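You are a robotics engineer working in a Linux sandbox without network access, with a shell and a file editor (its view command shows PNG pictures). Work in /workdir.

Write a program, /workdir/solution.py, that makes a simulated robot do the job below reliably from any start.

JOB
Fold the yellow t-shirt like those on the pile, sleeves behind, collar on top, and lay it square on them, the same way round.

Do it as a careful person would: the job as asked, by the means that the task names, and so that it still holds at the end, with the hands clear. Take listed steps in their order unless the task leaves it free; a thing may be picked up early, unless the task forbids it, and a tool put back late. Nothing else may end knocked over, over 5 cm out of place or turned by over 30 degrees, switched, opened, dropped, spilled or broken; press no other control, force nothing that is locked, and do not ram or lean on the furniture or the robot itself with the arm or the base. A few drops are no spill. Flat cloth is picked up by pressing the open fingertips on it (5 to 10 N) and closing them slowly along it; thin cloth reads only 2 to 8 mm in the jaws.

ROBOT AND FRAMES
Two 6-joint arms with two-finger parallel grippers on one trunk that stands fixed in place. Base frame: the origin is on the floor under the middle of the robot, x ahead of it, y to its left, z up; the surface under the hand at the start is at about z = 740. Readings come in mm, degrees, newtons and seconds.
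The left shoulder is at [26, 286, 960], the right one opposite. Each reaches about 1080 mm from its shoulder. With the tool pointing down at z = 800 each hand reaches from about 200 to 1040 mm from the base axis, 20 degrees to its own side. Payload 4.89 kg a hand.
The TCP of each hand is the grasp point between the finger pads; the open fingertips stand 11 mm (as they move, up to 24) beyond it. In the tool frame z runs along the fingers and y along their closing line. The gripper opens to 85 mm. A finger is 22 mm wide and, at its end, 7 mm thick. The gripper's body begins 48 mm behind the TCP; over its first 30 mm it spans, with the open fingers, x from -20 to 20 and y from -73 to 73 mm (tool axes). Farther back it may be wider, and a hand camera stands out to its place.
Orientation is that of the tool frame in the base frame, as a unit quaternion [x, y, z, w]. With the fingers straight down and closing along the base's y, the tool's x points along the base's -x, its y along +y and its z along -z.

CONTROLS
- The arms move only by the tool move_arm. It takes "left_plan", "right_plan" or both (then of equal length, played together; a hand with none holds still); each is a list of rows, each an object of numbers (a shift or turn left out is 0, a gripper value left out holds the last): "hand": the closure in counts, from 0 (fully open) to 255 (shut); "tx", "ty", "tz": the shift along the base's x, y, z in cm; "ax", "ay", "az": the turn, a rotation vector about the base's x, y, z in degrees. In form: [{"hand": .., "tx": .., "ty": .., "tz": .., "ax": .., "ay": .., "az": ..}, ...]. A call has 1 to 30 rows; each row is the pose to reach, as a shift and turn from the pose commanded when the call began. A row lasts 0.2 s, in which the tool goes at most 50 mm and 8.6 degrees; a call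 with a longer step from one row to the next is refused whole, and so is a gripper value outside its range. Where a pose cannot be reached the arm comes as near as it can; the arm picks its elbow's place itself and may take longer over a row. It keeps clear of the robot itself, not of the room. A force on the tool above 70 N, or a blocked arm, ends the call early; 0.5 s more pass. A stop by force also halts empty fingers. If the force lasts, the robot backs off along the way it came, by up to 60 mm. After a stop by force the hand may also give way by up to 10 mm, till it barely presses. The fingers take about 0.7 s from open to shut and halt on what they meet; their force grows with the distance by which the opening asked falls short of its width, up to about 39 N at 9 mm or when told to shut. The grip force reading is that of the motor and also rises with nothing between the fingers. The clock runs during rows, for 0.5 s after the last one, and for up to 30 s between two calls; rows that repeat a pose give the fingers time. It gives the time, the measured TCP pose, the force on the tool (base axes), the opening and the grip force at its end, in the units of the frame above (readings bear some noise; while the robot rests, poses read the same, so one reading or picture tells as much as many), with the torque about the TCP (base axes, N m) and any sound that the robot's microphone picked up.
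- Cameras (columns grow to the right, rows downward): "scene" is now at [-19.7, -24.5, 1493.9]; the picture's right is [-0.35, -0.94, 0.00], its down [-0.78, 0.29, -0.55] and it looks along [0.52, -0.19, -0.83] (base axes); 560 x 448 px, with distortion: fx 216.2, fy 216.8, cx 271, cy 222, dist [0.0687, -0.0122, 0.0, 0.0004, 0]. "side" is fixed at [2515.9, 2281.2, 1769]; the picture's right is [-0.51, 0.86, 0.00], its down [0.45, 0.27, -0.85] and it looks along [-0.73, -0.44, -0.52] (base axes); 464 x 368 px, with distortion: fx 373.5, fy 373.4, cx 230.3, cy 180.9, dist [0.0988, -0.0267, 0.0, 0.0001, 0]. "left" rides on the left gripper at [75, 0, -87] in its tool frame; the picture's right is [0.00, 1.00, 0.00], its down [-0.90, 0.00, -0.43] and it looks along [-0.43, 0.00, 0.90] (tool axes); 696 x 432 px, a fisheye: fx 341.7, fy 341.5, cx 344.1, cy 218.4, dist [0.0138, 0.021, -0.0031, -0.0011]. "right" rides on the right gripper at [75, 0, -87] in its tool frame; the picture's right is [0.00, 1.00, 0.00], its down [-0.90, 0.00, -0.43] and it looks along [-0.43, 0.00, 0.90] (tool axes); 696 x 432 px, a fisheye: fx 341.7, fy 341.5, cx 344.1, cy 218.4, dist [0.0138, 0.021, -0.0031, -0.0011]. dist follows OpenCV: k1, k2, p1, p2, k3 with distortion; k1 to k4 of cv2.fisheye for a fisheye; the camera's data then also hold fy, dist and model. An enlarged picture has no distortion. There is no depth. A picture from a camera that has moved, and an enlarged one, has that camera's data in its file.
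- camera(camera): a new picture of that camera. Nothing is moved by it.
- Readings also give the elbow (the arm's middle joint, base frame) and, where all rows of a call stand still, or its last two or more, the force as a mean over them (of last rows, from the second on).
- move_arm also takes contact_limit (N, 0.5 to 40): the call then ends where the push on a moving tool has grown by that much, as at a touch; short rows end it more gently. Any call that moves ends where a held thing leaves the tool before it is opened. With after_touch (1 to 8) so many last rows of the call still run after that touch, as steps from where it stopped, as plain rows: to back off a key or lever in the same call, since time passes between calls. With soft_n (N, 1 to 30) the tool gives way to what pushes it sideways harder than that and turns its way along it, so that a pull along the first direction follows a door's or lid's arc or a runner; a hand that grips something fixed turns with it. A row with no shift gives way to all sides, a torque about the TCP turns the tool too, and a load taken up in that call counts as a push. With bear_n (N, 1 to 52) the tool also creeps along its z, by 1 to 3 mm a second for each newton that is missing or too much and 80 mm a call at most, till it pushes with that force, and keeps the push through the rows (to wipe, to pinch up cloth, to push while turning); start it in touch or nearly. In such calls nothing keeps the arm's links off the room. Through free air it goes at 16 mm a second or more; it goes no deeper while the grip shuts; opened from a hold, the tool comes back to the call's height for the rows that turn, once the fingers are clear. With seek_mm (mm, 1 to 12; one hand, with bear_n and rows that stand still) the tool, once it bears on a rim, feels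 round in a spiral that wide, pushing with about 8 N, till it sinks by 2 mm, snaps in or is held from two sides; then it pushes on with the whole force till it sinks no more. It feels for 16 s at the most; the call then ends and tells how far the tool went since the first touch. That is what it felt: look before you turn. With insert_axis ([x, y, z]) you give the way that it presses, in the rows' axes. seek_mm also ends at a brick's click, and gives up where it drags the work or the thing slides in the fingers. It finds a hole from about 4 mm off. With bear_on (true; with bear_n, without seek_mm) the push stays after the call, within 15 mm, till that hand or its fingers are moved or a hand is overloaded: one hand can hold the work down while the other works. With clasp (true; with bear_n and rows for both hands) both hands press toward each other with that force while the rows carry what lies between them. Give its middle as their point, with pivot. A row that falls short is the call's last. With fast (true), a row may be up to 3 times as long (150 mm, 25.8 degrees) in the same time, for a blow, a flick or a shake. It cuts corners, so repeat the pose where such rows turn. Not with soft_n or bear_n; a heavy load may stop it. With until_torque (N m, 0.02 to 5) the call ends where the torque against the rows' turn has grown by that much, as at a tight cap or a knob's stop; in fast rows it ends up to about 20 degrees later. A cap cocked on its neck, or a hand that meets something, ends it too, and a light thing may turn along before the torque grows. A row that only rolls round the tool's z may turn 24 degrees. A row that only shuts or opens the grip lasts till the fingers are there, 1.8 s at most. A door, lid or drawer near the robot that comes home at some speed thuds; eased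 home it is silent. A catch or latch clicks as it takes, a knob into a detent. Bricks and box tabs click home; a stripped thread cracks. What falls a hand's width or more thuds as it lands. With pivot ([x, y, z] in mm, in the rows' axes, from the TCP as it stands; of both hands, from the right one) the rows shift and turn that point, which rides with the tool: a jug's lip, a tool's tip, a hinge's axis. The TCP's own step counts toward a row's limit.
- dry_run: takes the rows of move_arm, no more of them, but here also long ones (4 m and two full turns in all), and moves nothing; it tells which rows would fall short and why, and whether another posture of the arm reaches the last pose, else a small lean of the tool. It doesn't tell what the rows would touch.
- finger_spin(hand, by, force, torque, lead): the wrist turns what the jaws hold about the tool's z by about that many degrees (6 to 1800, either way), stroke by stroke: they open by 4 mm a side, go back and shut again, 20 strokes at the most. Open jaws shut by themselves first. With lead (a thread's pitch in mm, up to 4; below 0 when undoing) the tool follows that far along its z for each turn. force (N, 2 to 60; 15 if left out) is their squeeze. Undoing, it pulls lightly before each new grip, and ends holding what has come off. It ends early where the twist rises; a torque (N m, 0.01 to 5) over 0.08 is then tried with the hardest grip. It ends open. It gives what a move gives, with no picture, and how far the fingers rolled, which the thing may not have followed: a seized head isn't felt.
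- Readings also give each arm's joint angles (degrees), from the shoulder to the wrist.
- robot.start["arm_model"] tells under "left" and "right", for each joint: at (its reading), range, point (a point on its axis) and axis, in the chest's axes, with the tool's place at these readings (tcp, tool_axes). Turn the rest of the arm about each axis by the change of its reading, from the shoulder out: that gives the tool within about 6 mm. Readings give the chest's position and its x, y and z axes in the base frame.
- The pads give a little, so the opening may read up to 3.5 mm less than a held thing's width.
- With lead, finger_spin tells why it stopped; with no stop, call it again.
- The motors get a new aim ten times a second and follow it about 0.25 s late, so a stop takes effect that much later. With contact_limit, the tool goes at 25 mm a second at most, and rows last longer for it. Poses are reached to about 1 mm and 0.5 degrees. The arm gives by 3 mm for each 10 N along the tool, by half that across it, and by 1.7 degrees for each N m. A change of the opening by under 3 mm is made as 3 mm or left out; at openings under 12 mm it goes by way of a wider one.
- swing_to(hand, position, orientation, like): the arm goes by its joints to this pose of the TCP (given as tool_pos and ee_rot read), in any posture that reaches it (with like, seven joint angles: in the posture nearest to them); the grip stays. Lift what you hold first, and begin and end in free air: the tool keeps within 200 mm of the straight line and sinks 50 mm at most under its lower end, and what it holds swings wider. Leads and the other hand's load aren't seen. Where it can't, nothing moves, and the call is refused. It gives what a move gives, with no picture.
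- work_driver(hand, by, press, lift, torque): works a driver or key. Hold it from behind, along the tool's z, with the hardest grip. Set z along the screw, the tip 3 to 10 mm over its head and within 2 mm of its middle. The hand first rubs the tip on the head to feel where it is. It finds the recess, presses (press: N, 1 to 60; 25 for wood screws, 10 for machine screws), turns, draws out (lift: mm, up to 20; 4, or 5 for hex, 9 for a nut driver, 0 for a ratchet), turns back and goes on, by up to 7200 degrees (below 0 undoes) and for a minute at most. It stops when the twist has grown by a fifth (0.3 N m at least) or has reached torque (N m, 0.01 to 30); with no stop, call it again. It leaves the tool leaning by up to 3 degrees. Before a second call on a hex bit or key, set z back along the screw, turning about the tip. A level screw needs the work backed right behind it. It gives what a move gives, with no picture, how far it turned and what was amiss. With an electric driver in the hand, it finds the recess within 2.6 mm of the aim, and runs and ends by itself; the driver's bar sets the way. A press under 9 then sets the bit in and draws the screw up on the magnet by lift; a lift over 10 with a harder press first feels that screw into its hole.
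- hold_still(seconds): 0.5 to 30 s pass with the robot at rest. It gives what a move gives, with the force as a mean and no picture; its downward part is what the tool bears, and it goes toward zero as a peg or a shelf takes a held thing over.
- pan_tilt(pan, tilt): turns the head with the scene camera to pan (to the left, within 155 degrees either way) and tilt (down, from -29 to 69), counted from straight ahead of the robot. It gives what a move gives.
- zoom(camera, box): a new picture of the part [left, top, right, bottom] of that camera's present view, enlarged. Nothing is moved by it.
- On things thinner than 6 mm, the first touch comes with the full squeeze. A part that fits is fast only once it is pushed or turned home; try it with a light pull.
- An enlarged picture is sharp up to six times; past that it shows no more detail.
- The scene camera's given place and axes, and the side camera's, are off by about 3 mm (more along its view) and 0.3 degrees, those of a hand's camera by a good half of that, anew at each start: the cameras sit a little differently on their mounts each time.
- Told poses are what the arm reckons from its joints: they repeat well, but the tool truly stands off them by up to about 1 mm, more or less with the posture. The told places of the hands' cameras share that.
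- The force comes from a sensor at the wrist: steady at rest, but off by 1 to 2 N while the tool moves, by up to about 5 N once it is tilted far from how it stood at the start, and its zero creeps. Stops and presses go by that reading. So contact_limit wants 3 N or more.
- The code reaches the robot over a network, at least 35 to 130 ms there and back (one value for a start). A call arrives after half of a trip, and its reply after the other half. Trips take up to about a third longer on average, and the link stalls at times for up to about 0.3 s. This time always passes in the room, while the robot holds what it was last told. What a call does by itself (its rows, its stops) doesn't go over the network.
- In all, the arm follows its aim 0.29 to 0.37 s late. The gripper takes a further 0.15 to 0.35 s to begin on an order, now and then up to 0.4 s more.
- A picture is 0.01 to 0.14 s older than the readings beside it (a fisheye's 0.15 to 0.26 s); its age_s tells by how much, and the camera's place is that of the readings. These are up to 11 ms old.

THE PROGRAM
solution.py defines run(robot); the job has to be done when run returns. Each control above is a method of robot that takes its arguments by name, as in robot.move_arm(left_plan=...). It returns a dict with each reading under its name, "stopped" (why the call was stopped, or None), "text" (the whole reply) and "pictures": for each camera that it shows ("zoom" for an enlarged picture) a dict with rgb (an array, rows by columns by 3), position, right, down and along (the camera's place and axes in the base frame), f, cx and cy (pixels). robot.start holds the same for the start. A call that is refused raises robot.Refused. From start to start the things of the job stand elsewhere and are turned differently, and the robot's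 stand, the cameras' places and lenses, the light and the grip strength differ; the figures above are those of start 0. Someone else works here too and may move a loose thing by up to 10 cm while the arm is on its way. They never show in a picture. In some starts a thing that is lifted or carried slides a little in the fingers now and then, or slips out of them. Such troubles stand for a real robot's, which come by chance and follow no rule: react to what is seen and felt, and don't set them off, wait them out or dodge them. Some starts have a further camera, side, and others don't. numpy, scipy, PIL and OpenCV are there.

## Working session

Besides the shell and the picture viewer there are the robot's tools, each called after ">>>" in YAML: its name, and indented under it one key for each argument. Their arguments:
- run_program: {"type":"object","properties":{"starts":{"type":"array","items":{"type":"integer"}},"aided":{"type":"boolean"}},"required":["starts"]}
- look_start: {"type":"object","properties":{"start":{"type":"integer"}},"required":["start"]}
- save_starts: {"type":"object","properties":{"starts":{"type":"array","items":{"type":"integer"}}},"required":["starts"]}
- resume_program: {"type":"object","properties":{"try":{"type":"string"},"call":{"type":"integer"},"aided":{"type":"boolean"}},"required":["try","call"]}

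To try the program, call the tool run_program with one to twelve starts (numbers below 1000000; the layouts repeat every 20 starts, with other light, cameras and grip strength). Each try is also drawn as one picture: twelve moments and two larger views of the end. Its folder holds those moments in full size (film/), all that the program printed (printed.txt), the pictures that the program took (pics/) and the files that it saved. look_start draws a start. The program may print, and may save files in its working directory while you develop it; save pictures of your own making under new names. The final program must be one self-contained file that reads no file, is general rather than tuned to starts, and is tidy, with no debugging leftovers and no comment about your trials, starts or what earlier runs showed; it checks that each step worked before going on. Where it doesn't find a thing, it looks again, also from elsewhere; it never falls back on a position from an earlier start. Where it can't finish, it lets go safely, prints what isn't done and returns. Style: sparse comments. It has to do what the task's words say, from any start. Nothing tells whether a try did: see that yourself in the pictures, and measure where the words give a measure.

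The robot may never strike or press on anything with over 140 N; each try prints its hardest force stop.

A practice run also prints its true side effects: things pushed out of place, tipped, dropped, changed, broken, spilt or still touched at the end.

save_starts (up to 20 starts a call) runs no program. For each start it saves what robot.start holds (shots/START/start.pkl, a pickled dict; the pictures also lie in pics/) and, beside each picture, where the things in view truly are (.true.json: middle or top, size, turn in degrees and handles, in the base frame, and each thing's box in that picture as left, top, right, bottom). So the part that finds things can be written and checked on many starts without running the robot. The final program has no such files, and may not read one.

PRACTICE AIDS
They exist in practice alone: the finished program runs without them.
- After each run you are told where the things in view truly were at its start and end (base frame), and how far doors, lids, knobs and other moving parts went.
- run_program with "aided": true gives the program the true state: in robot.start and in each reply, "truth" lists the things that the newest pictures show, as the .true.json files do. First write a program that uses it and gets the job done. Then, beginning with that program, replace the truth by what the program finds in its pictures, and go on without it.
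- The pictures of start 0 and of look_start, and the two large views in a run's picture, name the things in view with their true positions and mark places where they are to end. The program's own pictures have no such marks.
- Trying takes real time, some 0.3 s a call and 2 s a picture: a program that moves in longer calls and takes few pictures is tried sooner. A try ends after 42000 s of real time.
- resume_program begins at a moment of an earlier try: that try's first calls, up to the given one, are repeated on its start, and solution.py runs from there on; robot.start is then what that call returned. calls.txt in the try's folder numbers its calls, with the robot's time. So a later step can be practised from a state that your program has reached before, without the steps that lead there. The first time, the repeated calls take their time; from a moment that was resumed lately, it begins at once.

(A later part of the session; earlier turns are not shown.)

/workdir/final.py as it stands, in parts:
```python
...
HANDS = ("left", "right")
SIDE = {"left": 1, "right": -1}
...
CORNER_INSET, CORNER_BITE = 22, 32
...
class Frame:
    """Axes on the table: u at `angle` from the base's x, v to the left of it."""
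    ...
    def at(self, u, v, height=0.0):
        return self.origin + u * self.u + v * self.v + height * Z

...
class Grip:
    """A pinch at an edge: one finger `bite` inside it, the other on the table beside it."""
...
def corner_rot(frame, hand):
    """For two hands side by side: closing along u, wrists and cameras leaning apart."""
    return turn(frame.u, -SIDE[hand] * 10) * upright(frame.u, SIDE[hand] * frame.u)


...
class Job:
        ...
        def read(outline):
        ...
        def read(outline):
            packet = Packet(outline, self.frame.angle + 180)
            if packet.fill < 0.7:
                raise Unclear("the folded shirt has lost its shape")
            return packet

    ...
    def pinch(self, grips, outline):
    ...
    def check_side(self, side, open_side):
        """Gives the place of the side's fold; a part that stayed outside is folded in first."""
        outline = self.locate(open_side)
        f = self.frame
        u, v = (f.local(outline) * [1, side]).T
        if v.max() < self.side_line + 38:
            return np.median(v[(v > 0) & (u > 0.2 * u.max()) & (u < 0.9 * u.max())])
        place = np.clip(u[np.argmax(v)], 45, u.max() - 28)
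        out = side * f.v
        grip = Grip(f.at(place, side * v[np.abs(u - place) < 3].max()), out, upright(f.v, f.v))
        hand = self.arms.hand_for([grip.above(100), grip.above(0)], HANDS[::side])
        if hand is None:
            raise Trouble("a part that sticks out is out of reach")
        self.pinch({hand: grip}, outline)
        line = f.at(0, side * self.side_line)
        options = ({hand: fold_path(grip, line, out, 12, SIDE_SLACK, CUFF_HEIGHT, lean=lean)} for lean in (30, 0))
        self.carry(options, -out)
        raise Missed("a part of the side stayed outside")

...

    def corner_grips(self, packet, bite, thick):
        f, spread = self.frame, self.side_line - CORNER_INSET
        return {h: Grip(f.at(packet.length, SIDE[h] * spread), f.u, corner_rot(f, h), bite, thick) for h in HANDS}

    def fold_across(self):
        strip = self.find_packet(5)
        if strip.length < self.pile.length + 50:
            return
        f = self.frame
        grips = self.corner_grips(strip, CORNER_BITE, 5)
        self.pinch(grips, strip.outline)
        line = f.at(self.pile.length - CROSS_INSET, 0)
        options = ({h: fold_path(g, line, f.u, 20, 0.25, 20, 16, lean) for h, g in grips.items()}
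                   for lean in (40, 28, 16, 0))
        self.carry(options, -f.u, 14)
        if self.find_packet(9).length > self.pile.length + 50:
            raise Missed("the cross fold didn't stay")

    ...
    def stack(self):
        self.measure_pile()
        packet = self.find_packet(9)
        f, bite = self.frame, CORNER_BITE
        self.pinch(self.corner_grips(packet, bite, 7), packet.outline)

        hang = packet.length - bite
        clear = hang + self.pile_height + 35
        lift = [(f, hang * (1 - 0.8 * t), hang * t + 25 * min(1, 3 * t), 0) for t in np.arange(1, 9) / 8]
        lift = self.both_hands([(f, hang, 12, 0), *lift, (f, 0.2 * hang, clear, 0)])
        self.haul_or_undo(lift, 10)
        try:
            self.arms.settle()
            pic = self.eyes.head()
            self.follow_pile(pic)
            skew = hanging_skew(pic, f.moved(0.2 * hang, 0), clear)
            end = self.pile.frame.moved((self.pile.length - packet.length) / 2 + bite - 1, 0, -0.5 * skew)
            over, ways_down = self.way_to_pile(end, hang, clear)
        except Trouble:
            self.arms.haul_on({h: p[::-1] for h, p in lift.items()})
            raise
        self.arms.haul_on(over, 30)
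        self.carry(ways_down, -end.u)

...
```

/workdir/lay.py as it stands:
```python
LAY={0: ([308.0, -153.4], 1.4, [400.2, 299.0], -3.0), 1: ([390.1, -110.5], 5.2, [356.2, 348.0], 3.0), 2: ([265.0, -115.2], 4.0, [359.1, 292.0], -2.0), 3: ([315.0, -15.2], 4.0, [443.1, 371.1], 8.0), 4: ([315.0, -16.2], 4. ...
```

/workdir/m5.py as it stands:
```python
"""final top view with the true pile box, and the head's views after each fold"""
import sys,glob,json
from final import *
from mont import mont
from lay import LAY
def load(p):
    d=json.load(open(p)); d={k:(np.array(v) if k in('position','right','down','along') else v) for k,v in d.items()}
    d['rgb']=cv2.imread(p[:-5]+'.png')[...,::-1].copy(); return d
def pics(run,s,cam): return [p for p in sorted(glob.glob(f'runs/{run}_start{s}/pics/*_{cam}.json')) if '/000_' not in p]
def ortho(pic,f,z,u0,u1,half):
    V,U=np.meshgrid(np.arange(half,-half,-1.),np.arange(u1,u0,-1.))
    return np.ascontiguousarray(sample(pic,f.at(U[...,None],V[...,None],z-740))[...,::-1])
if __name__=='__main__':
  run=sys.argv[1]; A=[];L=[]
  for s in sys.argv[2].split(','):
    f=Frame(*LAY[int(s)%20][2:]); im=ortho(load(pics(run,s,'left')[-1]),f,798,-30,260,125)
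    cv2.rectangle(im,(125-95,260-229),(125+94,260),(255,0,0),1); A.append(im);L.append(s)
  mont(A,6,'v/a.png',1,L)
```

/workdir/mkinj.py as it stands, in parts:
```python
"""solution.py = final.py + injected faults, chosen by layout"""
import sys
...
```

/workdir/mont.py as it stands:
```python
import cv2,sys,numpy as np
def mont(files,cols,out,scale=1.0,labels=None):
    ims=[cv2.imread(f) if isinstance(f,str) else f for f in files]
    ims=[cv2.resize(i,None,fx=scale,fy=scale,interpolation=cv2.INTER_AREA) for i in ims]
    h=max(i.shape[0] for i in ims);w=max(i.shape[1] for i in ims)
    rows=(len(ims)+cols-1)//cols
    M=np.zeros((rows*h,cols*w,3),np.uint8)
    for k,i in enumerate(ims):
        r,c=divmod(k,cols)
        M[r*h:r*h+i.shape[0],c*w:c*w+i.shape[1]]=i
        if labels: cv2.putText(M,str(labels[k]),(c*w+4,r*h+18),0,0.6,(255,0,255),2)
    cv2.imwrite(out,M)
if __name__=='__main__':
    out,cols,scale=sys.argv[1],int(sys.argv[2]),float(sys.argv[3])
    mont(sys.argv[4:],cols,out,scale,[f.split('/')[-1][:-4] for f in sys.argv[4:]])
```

>>> run_program:
  starts: [6,12,15,3]
  aided: true

```text
start 6: the program ran to its end; ended at 128 s after 122 calls; force stops 0; side effects: none; picture: runs/042_start6/film.png
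truly, at the start (base frame, mm): yellow t-shirt middle [487.0, 15.0, 742.0], its own corners (two of the hem, then the upper outer ends) [[707.0, 196.0, 742.0], [729.0, -137.0, 742.0], [389.0, -245.0, 743.0], [356.0, 259.0, 743.0]], the middle of its top edge [285.0, 2.0, 742.0], 100% lying open; washing basket middle [790.0, 415.0, 777.0], turned -88.0 degrees; folded t-shirt middle [484.0, 438.0, 771.0], turned -94.0 degrees; folded t-shirt middle [494.0, 437.0, 750.0], turned -97.0 degrees; jam jar middle [543.0, -359.0, 773.0], turned -90.0 degrees; jam jar middle [464.0, -402.0, 773.0], turned -90.0 degrees; jar clip middle [388.0, -364.0, 760.0], turned -84.0 degrees; jam jar middle [543.0, -445.0, 773.0], turned -90.0 degrees; jam jar middle [464.0, -488.0, 773.0], turned -90.0 degrees; jar clip middle [388.0, -460.0, 760.0], turned -94.0 degrees; jar clip middle [309.0, -412.0, 760.0], turned -97.0 degrees
truly, at the end (base frame, mm): yellow t-shirt middle [482.0, 439.0, 796.0], its own corners (two of the hem, then the upper outer ends) [[576.0, 463.0, 789.0], [554.0, 386.0, 792.0], [545.0, 487.0, 798.0], [511.0, 389.0, 794.0]], the middle of its top edge [596.0, 442.0, 782.0], 26% lying open; jam jar middle [543.0, -359.0, 773.0], turned -90.0 degrees; jam jar middle [543.0, -445.0, 773.0], turned -90.0 degrees; jam jar middle [464.0, -402.0, 773.0], turned -90.0 degrees; folded t-shirt middle [484.0, 438.0, 771.0], turned -94.0 degrees; folded t-shirt middle [494.0, 437.0, 750.0], turned -97.0 degrees; jam jar middle [464.0, -488.0, 773.0], turned -90.0 degrees; jam jar middle [543.0, -531.0, 773.0], turned -90.0 degrees; washing basket middle [790.0, 415.0, 777.0], turned -88.0 degrees; jar clip middle [388.0, -364.0, 760.0], turned -84.0 degrees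; jar clip middle [388.0, -460.0, 760.0], turned -94.0 degrees; jar clip middle [309.0, -412.0, 760.0], turned -97.0 degrees; jar clip middle [388.0, -556.0, 760.0], turned -81.0 degrees; jar clip middle [309.0, -508.0, 760.0], turned -87.0 degrees
INJ 6 ('short', 'stack')
0 17; 0 17; 1 17; forced
0 8; 1 8; The shirt measures 220 x 179 mm, the pile 218 x 177 mm; edges within 11 mm, turned by 1 degrees.

start 12: the program ran to its end; ended at 132 s after 127 calls; force stops 0; side effects: none; picture: runs/042_start12/film.png
truly, at the start (base frame, mm): yellow t-shirt middle [544.0, -67.0, 742.0], its own corners (two of the hem, then the upper outer ends) [[755.0, 126.0, 742.0], [793.0, -205.0, 742.0], [459.0, -330.0, 743.0], [401.0, 171.0, 743.0]], the middle of its top edge [343.0, -90.0, 742.0], 100% lying open; washing basket middle [840.0, 365.0, 777.0], turned -88.0 degrees; jam jar middle [593.0, -409.0, 773.0], turned -90.0 degrees; jam jar middle [593.0, -495.0, 773.0], turned -90.0 degrees; folded t-shirt middle [422.0, 374.0, 771.0], turned -98.0 degrees; folded t-shirt middle [432.0, 371.0, 750.0], turned -100.0 degrees; jam jar middle [514.0, -452.0, 773.0], turned -90.0 degrees; jam jar middle [593.0, -581.0, 773.0], turned -90.0 degrees; jam jar middle [514.0, -538.0, 773.0], turned -90.0 degrees; jar clip middle [438.0, -414.0, 760.0], turned -84.0 degrees; jar clip middle [438.0, -510.0, 760.0], turned -94.0 degrees
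truly, at the end (base frame, mm): yellow t-shirt middle [415.0, 368.0, 795.0], its own corners (two of the hem, then the upper outer ends) [[500.0, 397.0, 785.0], [492.0, 308.0, 792.0], [461.0, 418.0, 798.0], [467.0, 312.0, 805.0]], the middle of its top edge [531.0, 338.0, 783.0], 28% lying open; jam jar middle [593.0, -409.0, 773.0], turned -90.0 degrees; jam jar middle [514.0, -452.0, 773.0], turned -90.0 degrees; jam jar middle [593.0, -495.0, 773.0], turned -90.0 degrees; folded t-shirt middle [422.0, 374.0, 771.0], turned -98.0 degrees; jar clip middle [438.0, -414.0, 760.0], turned -84.0 degrees; folded t-shirt middle [432.0, 371.0, 750.0], turned -100.0 degrees; jam jar middle [514.0, -538.0, 773.0], turned -90.0 degrees; jam jar middle [593.0, -581.0, 773.0], turned -90.0 degrees; jar clip middle [438.0, -510.0, 760.0], turned -94.0 degrees; washing basket middle [840.0, 365.0, 777.0], turned -88.0 degrees; jar clip middle [359.0, -462.0, 760.0], turned -97.0 degrees; jar clip middle [438.0, -606.0, 760.0], turned -81.0 degrees; jar clip middle [359.0, -558.0, 760.0], turned -87.0 degrees
INJ 12 ('short', 'stack')
0 17; 0 17; 0 17; 1 17; forced
0 11; 0 11; 1 11; The shirt measures 231 x 184 mm, the pile 219 x 177 mm; edges within 15 mm, turned by -1 degrees.

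start 15: the program ran to its end; ended at 150 s after 140 calls; force stops 0; side effects: none; picture: runs/042_start15/film.png
truly, at the start (base frame, mm): yellow t-shirt middle [534.0, -50.0, 742.0], its own corners (two of the hem, then the upper outer ends) [[753.0, 132.0, 742.0], [777.0, -200.0, 742.0], [437.0, -310.0, 743.0], [402.0, 193.0, 743.0]], the middle of its top edge [332.0, -65.0, 742.0], 100% lying open; folded t-shirt middle [554.0, 338.0, 771.0], turned -85.0 degrees; folded t-shirt middle [566.0, 346.0, 750.0], turned -87.0 degrees; jam jar middle [593.0, -459.0, 773.0], turned -90.0 degrees; jam jar middle [514.0, -502.0, 773.0], turned -90.0 degrees; jam jar middle [593.0, -545.0, 773.0], turned -90.0 degrees; jar clip middle [438.0, -464.0, 760.0], turned -84.0 degrees; jam jar middle [514.0, -588.0, 773.0], turned -90.0 degrees; washing basket middle [840.0, 315.0, 777.0], turned -88.0 degrees; jam jar middle [593.0, -631.0, 773.0], turned -90.0 degrees; jar clip middle [438.0, -560.0, 760.0], turned -94.0 degrees; jar clip middle [359.0, -512.0, 760.0], turned -97.0 degrees; jar clip middle [438.0, -656.0, 760.0], turned -81.0 degrees; jar clip middle [359.0, -608.0, 760.0], turned -87.0 degrees
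truly, at the end (base frame, mm): yellow t-shirt middle [544.0, 340.0, 796.0], its own corners (two of the hem, then the upper outer ends) [[626.0, 407.0, 790.0], [620.0, 306.0, 792.0], [577.0, 282.0, 798.0], [592.0, 324.0, 790.0]], the middle of its top edge [657.0, 370.0, 783.0], 31% lying open; folded t-shirt middle [554.0, 338.0, 771.0], turned -85.0 degrees; folded t-shirt middle [566.0, 346.0, 750.0], turned -87.0 degrees; jam jar middle [593.0, -459.0, 773.0], turned -90.0 degrees; jam jar middle [514.0, -502.0, 773.0], turned -90.0 degrees; jam jar middle [593.0, -545.0, 773.0], turned -90.0 degrees; jar clip middle [438.0, -464.0, 760.0], turned -84.0 degrees; washing basket middle [840.0, 315.0, 777.0], turned -88.0 degrees; jam jar middle [514.0, -588.0, 773.0], turned -90.0 degrees; jar clip middle [438.0, -560.0, 760.0], turned -94.0 degrees; jam jar middle [593.0, -631.0, 773.0], turned -90.0 degrees; jar clip middle [359.0, -512.0, 760.0], turned -97.0 degrees; jar clip middle [438.0, -656.0, 760.0], turned -81.0 degrees; jar clip middle [359.0, -608.0, 760.0], turned -87.0 degrees
INJ 15 ('slip', 'fold_first_side', 1, ['left'], 6)
slipped ['right']
Trying again: a part of the side stayed outside.
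0 17; 1 17; 0 15; 1 15; The shirt measures 229 x 211 mm, the pile 218 x 177 mm; edges within 24 mm, turned by 1 degrees.
Stopped: the shirt isn't the size of the others. Not done: laying it square on the pile.

start 3: the program ran to its end; ended at 154 s after 138 calls; force stops 0; side effects: none; picture: runs/042_start3/film.png
truly, at the start (base frame, mm): yellow t-shirt middle [534.0, 0.0, 742.0], its own corners (two of the hem, then the upper outer ends) [[753.0, 182.0, 742.0], [777.0, -150.0, 742.0], [437.0, -260.0, 743.0], [402.0, 243.0, 743.0]], the middle of its top edge [332.0, -14.0, 742.0], 100% lying open; jam jar middle [593.0, -409.0, 773.0], turned -90.0 degrees; jam jar middle [514.0, -452.0, 773.0], turned -90.0 degrees; jam jar middle [593.0, -495.0, 773.0], turned -90.0 degrees; folded t-shirt middle [556.0, 387.0, 771.0], turned -82.0 degrees; jar clip middle [438.0, -414.0, 760.0], turned -84.0 degrees; folded t-shirt middle [567.0, 397.0, 750.0], turned -85.0 degrees; jam jar middle [514.0, -538.0, 773.0], turned -90.0 degrees; jam jar middle [593.0, -581.0, 773.0], turned -90.0 degrees; jar clip middle [438.0, -510.0, 760.0], turned -94.0 degrees; jar clip middle [359.0, -462.0, 760.0], turned -97.0 degrees; jar clip middle [438.0, -606.0, 760.0], turned -81.0 degrees; jar clip middle [359.0, -558.0, 760.0], turned -87.0 degrees; washing basket middle [840.0, 365.0, 777.0], turned -88.0 degrees
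truly, at the end (base frame, mm): yellow t-shirt middle [544.0, 386.0, 799.0], its own corners (two of the hem, then the upper outer ends) [[601.0, 423.0, 788.0], [633.0, 365.0, 787.0], [596.0, 405.0, 814.0], [588.0, 405.0, 806.0]], the middle of its top edge [663.0, 374.0, 783.0], 28% lying open; jam jar middle [593.0, -409.0, 773.0], turned -90.0 degrees; folded t-shirt middle [555.0, 387.0, 771.0], turned -82.0 degrees; folded t-shirt middle [567.0, 397.0, 750.0], turned -85.0 degrees; jam jar middle [514.0, -452.0, 773.0], turned -90.0 degrees; jam jar middle [593.0, -495.0, 773.0], turned -90.0 degrees; jar clip middle [438.0, -414.0, 760.0], turned -84.0 degrees; jam jar middle [514.0, -538.0, 773.0], turned -90.0 degrees; jam jar middle [593.0, -581.0, 773.0], turned -90.0 degrees; jar clip middle [438.0, -510.0, 760.0], turned -94.0 degrees; washing basket middle [840.0, 365.0, 777.0], turned -88.0 degrees; jar clip middle [359.0, -462.0, 760.0], turned -97.0 degrees; jar clip middle [438.0, -606.0, 760.0], turned -81.0 degrees; jar clip middle [359.0, -558.0, 760.0], turned -87.0 degrees
INJ 3 ('slip', 'fold_second_side', 1, ['right'], 4)
slipped ['left']
Trying again: a part of the side stayed outside.
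0 17; 1 17; 0 15; 1 15; The shirt measures 226 x 185 mm, the pile 219 x 177 mm; edges within 10 mm, turned by -2 degrees.
```

```bash
cd /workdir && python3 m5.py 042 6,12,15,3 && cp v/a.png v/b.png && python3 - <<'EOF'
from m5 import *
A=[];L=[]
for s in('15','3'):
    Zs=pics('042',s,'zoom')
    for p in Zs[3:9]:
        z=load(p); f=Frame(*LAY[int(s)][:2]); A.append(cv2.resize(ortho(z,f,745,-30,490,224),(250,290),interpolation=cv2.INTER_AREA)); L.append(s)
    while len(A)%6: A.append(np.zeros((290,250,3),'u1'));L.append('')
mont(A,6,'v/a.png',1,L)
b=cv2.imread('v/b.png'); b=cv2.copyMakeBorder(b,0,0,0,1500-b.shape[1],0)
cv2.imwrite('v/c.png',np.vstack([b,cv2.imread('v/a.png')]))
EOF
```

```text
(no output)
```

View /workdir/v/c.png

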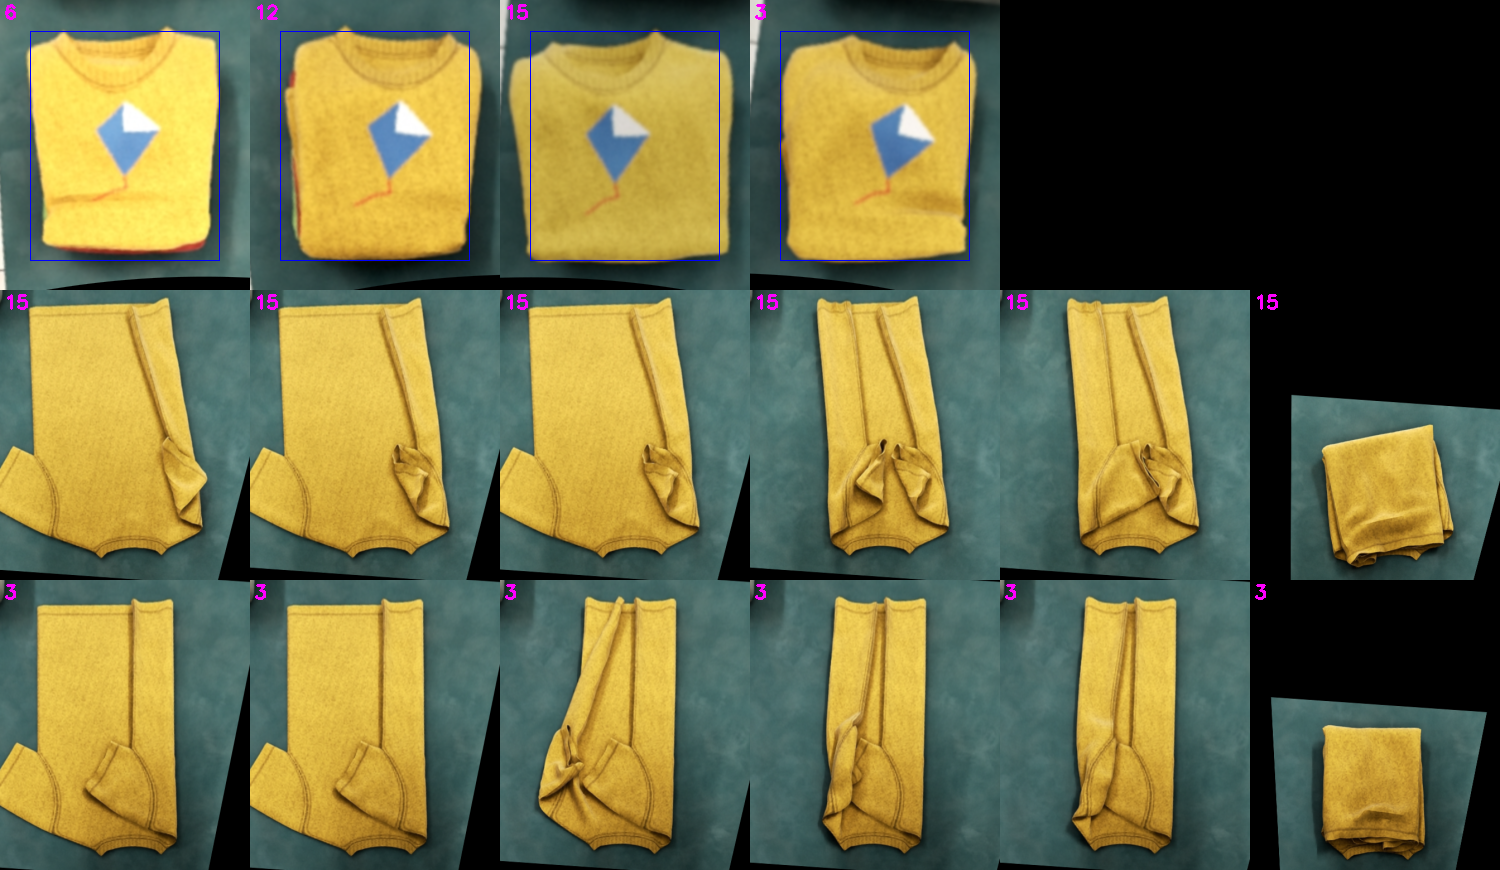

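```bash
cd /workdir && python3 - <<'EOF'
s=open('final.py').read()
def rep(a,b):
    global s
    assert s.count(a)==1,a
    s=s.replace(a,b)
rep('''    def corner_grips(self, packet, bite, thick):
        f, spread = self.frame, self.side_line - CORNER_INSET
        return {h: Grip(f.at(packet.length, SIDE[h] * spread), f.u, corner_rot(f, h), bite, thick) for h in HANDS}
''','''    def corner_grips(self, packet, thick):
        f, spread = self.frame, self.side_line - CORNER_INSET
        return {h: Grip(f.at(packet.length, SIDE[h] * spread), f.u, corner_rot(f, h), CORNER_BITE, thick)
                for h in HANDS}
''')
rep("self.corner_grips(strip, CORNER_BITE, 5)","self.corner_grips(strip, 5)")
rep('''        f, bite = self.frame, CORNER_BITE
        self.pinch(self.corner_grips(packet, bite, 7), packet.outline)

        hang = packet.length - bite
''','''        f = self.frame
        self.pinch(self.corner_grips(packet, 7), packet.outline)

        hang = packet.length - CORNER_BITE
''')
rep("/ 2 + bite - 1, 0,","/ 2 + CORNER_BITE - 1, 0,")
open('final.py','w').write(s)
EOF
python3 replay.py 032 106,110,102 final.py && cp final.py solution.py && awk 'length>120' solution.py; sed -n '/    def in_reach/,/    # the sides/p;/    def stack/,$p' solution.py
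```

```text
106 {off: [2,2,1,1,-2,-3,-5,-5],pile: (-5,0,0.7,41),side: [78,80],pk: (224,169,0.93),skew: (-0.8),mid: [0,-2,-1],w: [164,174,179],v: (-96,88),u: (1,224)} 
110 {off: [4,4,-2,0,1,2,-9,-3],pile: (-2,0,1.1,43),side: [74,82],pk: (230,163,0.91),skew: (-0.4),mid: [2,11,16],w: [162,170,174],v: (-79,103),u: (-3,225)} 
102 {off: [1,1,-1,1,-3,-2,-11,-3],pile: (-4,-2,0.2,44),side: [81,79],pk: (225,167,0.91),skew: (-5.9),mid: [0,3,-6],w: [169,169,158],v: (-87,95),u: (-7,222)} 
    def in_reach(self, paths, away):
        """Whether the paths can be followed, with room to spare for letting go at their end."""
        return self.arms.reaches({h: p + way_out(*p[-1][:2], 1.5 * away)[-3::2] for h, p in paths.items()})

    def carry(self, options, away, undo_rows=0):
        """Follows the first paths that are in reach, or from where they end short the next, and lets go."""
        row = 0
        for paths in options:
            rest = {h: p[row:] for h, p in paths.items()}
            if self.in_reach(rest, away):
                try:
                    self.haul_or_undo(rest, undo_rows - row)
                except Short:
                    row = self.arms.row_reached(paths)
                else:
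                    return self.release(paths, away)
        raise Trouble("a move with the cloth is out of the arms' reach")

    def release(self, hands, away):
        arms = self.arms
        back, up = ({h: way_out(arms.pos(h), arms.rot(h), d) for h in hands} for d in (away, 0 * away))
        arms.play(back if arms.reaches(back) else up)

    def haul_or_undo(self, paths, rows):
        """Where a hand loses the cloth within the first `rows` rows, the other lays it back."""
        row = self.arms.haul(paths)
        if row is None:
            return
        if row < rows:
            self.arms.haul_on({h: p[row::-1] for h, p in paths.items()})
            raise Missed("the cloth slipped from the fingers")
        self.arms.haul_on({h: p[row:] for h, p in paths.items()})

    # the sides
    def stack(self):
        self.measure_pile()
        packet = self.find_packet(9)
        f = self.frame
        self.pinch(self.corner_grips(packet, 7), packet.outline)

        hang = packet.length - CORNER_BITE
        clear = hang + self.pile_height + 35
        lift = [(f, hang * (1 - 0.8 * t), hang * t + 25 * min(1, 3 * t), 0) for t in np.arange(1, 9) / 8]
        lift = self.both_hands([(f, hang, 12, 0), *lift, (f, 0.2 * hang, clear, 0)])
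        self.haul_or_undo(lift, 10)
        try:
            self.arms.settle()
            pic = self.eyes.head()
            self.follow_pile(pic)
            skew = hanging_skew(pic, f.moved(0.2 * hang, 0), clear)
            end = self.pile.frame.moved((self.pile.length - packet.length) / 2 + CORNER_BITE - 1, 0, -0.5 * skew)
            over, ways_down = self.way_to_pile(end, hang, clear)
        except Trouble:
            self.arms.haul_on({h: p[::-1] for h, p in lift.items()})
            raise
        self.arms.haul_on(over, 30)
        self.carry(ways_down, -end.u)

    def way_to_pile(self, end, hang, clear):
        """Brings the packet over the pile's far edge, and from there down toward the robot."""
        far, top = hang + TAIL_DRAG, self.pile_height
        for pitch in (55, 45, 35, 65, 25):
            over = self.both_hands([(end, far - 50, clear, pitch), (end, far, hang + top + 15, pitch)])
            ways_down = [self.both_hands([(end, far * (1 - t), top + hang * (1 - t) + 22 * t,
                                           pitch + (lean - pitch) * t) for t in np.linspace(0, 1, 15)])
                         for lean in range(30, -31, -10)]
            if self.arms.reaches(over) and any(self.in_reach({h: over[h] + down[h] for h in HANDS}, -end.u)
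                                               for down in ways_down):
                return over, ways_down
        raise Trouble("the pile is out of the arms' reach")

    def check_result(self):
        pile = self.pile
        self.arms.park()
        plan = Plan(self.eyes.from_above(pile.middle), TABLE + self.pile_height + 16,
                    pile.middle - 230, pile.middle + 230)
        packet = Packet(plan.outline("yellow"), pile.frame.angle)
        ours, theirs = pile.frame.local(packet.outline), pile.frame.local(pile.outline)
        gaps = np.r_[theirs.min(0) - ours.min(0), ours.max(0) - theirs.max(0)]
        twist = packet.frame.angle - pile.frame.angle
        print(f"The shirt measures {packet.length:.0f} x {packet.width:.0f} mm, the pile {pile.length:.0f} x "
              f"{pile.width:.0f} mm; edges within {np.abs(gaps).max():.0f} mm, turned by {twist:.0f} degrees.")
        if max(abs(packet.length - pile.length), abs(packet.width - pile.width)) > 25:
            raise Trouble("the shirt isn't the size of the others")
        if np.abs(gaps).max() > 25 or abs(twist) > 10:
            raise Trouble("the shirt lies off the pile's edges")


def run(robot):
    job = Job(robot)
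    try:
        job.work()
    except (Trouble, robot.Refused) as reason:
        print(f"Stopped: {reason}. Not done: {', '.join(job.to_do) or 'parking the hands'}.")
        try:
            job.let_go()
        except (Trouble, robot.Refused) as reason:
            print(f"The hands couldn't be cleared: {reason}.")
```

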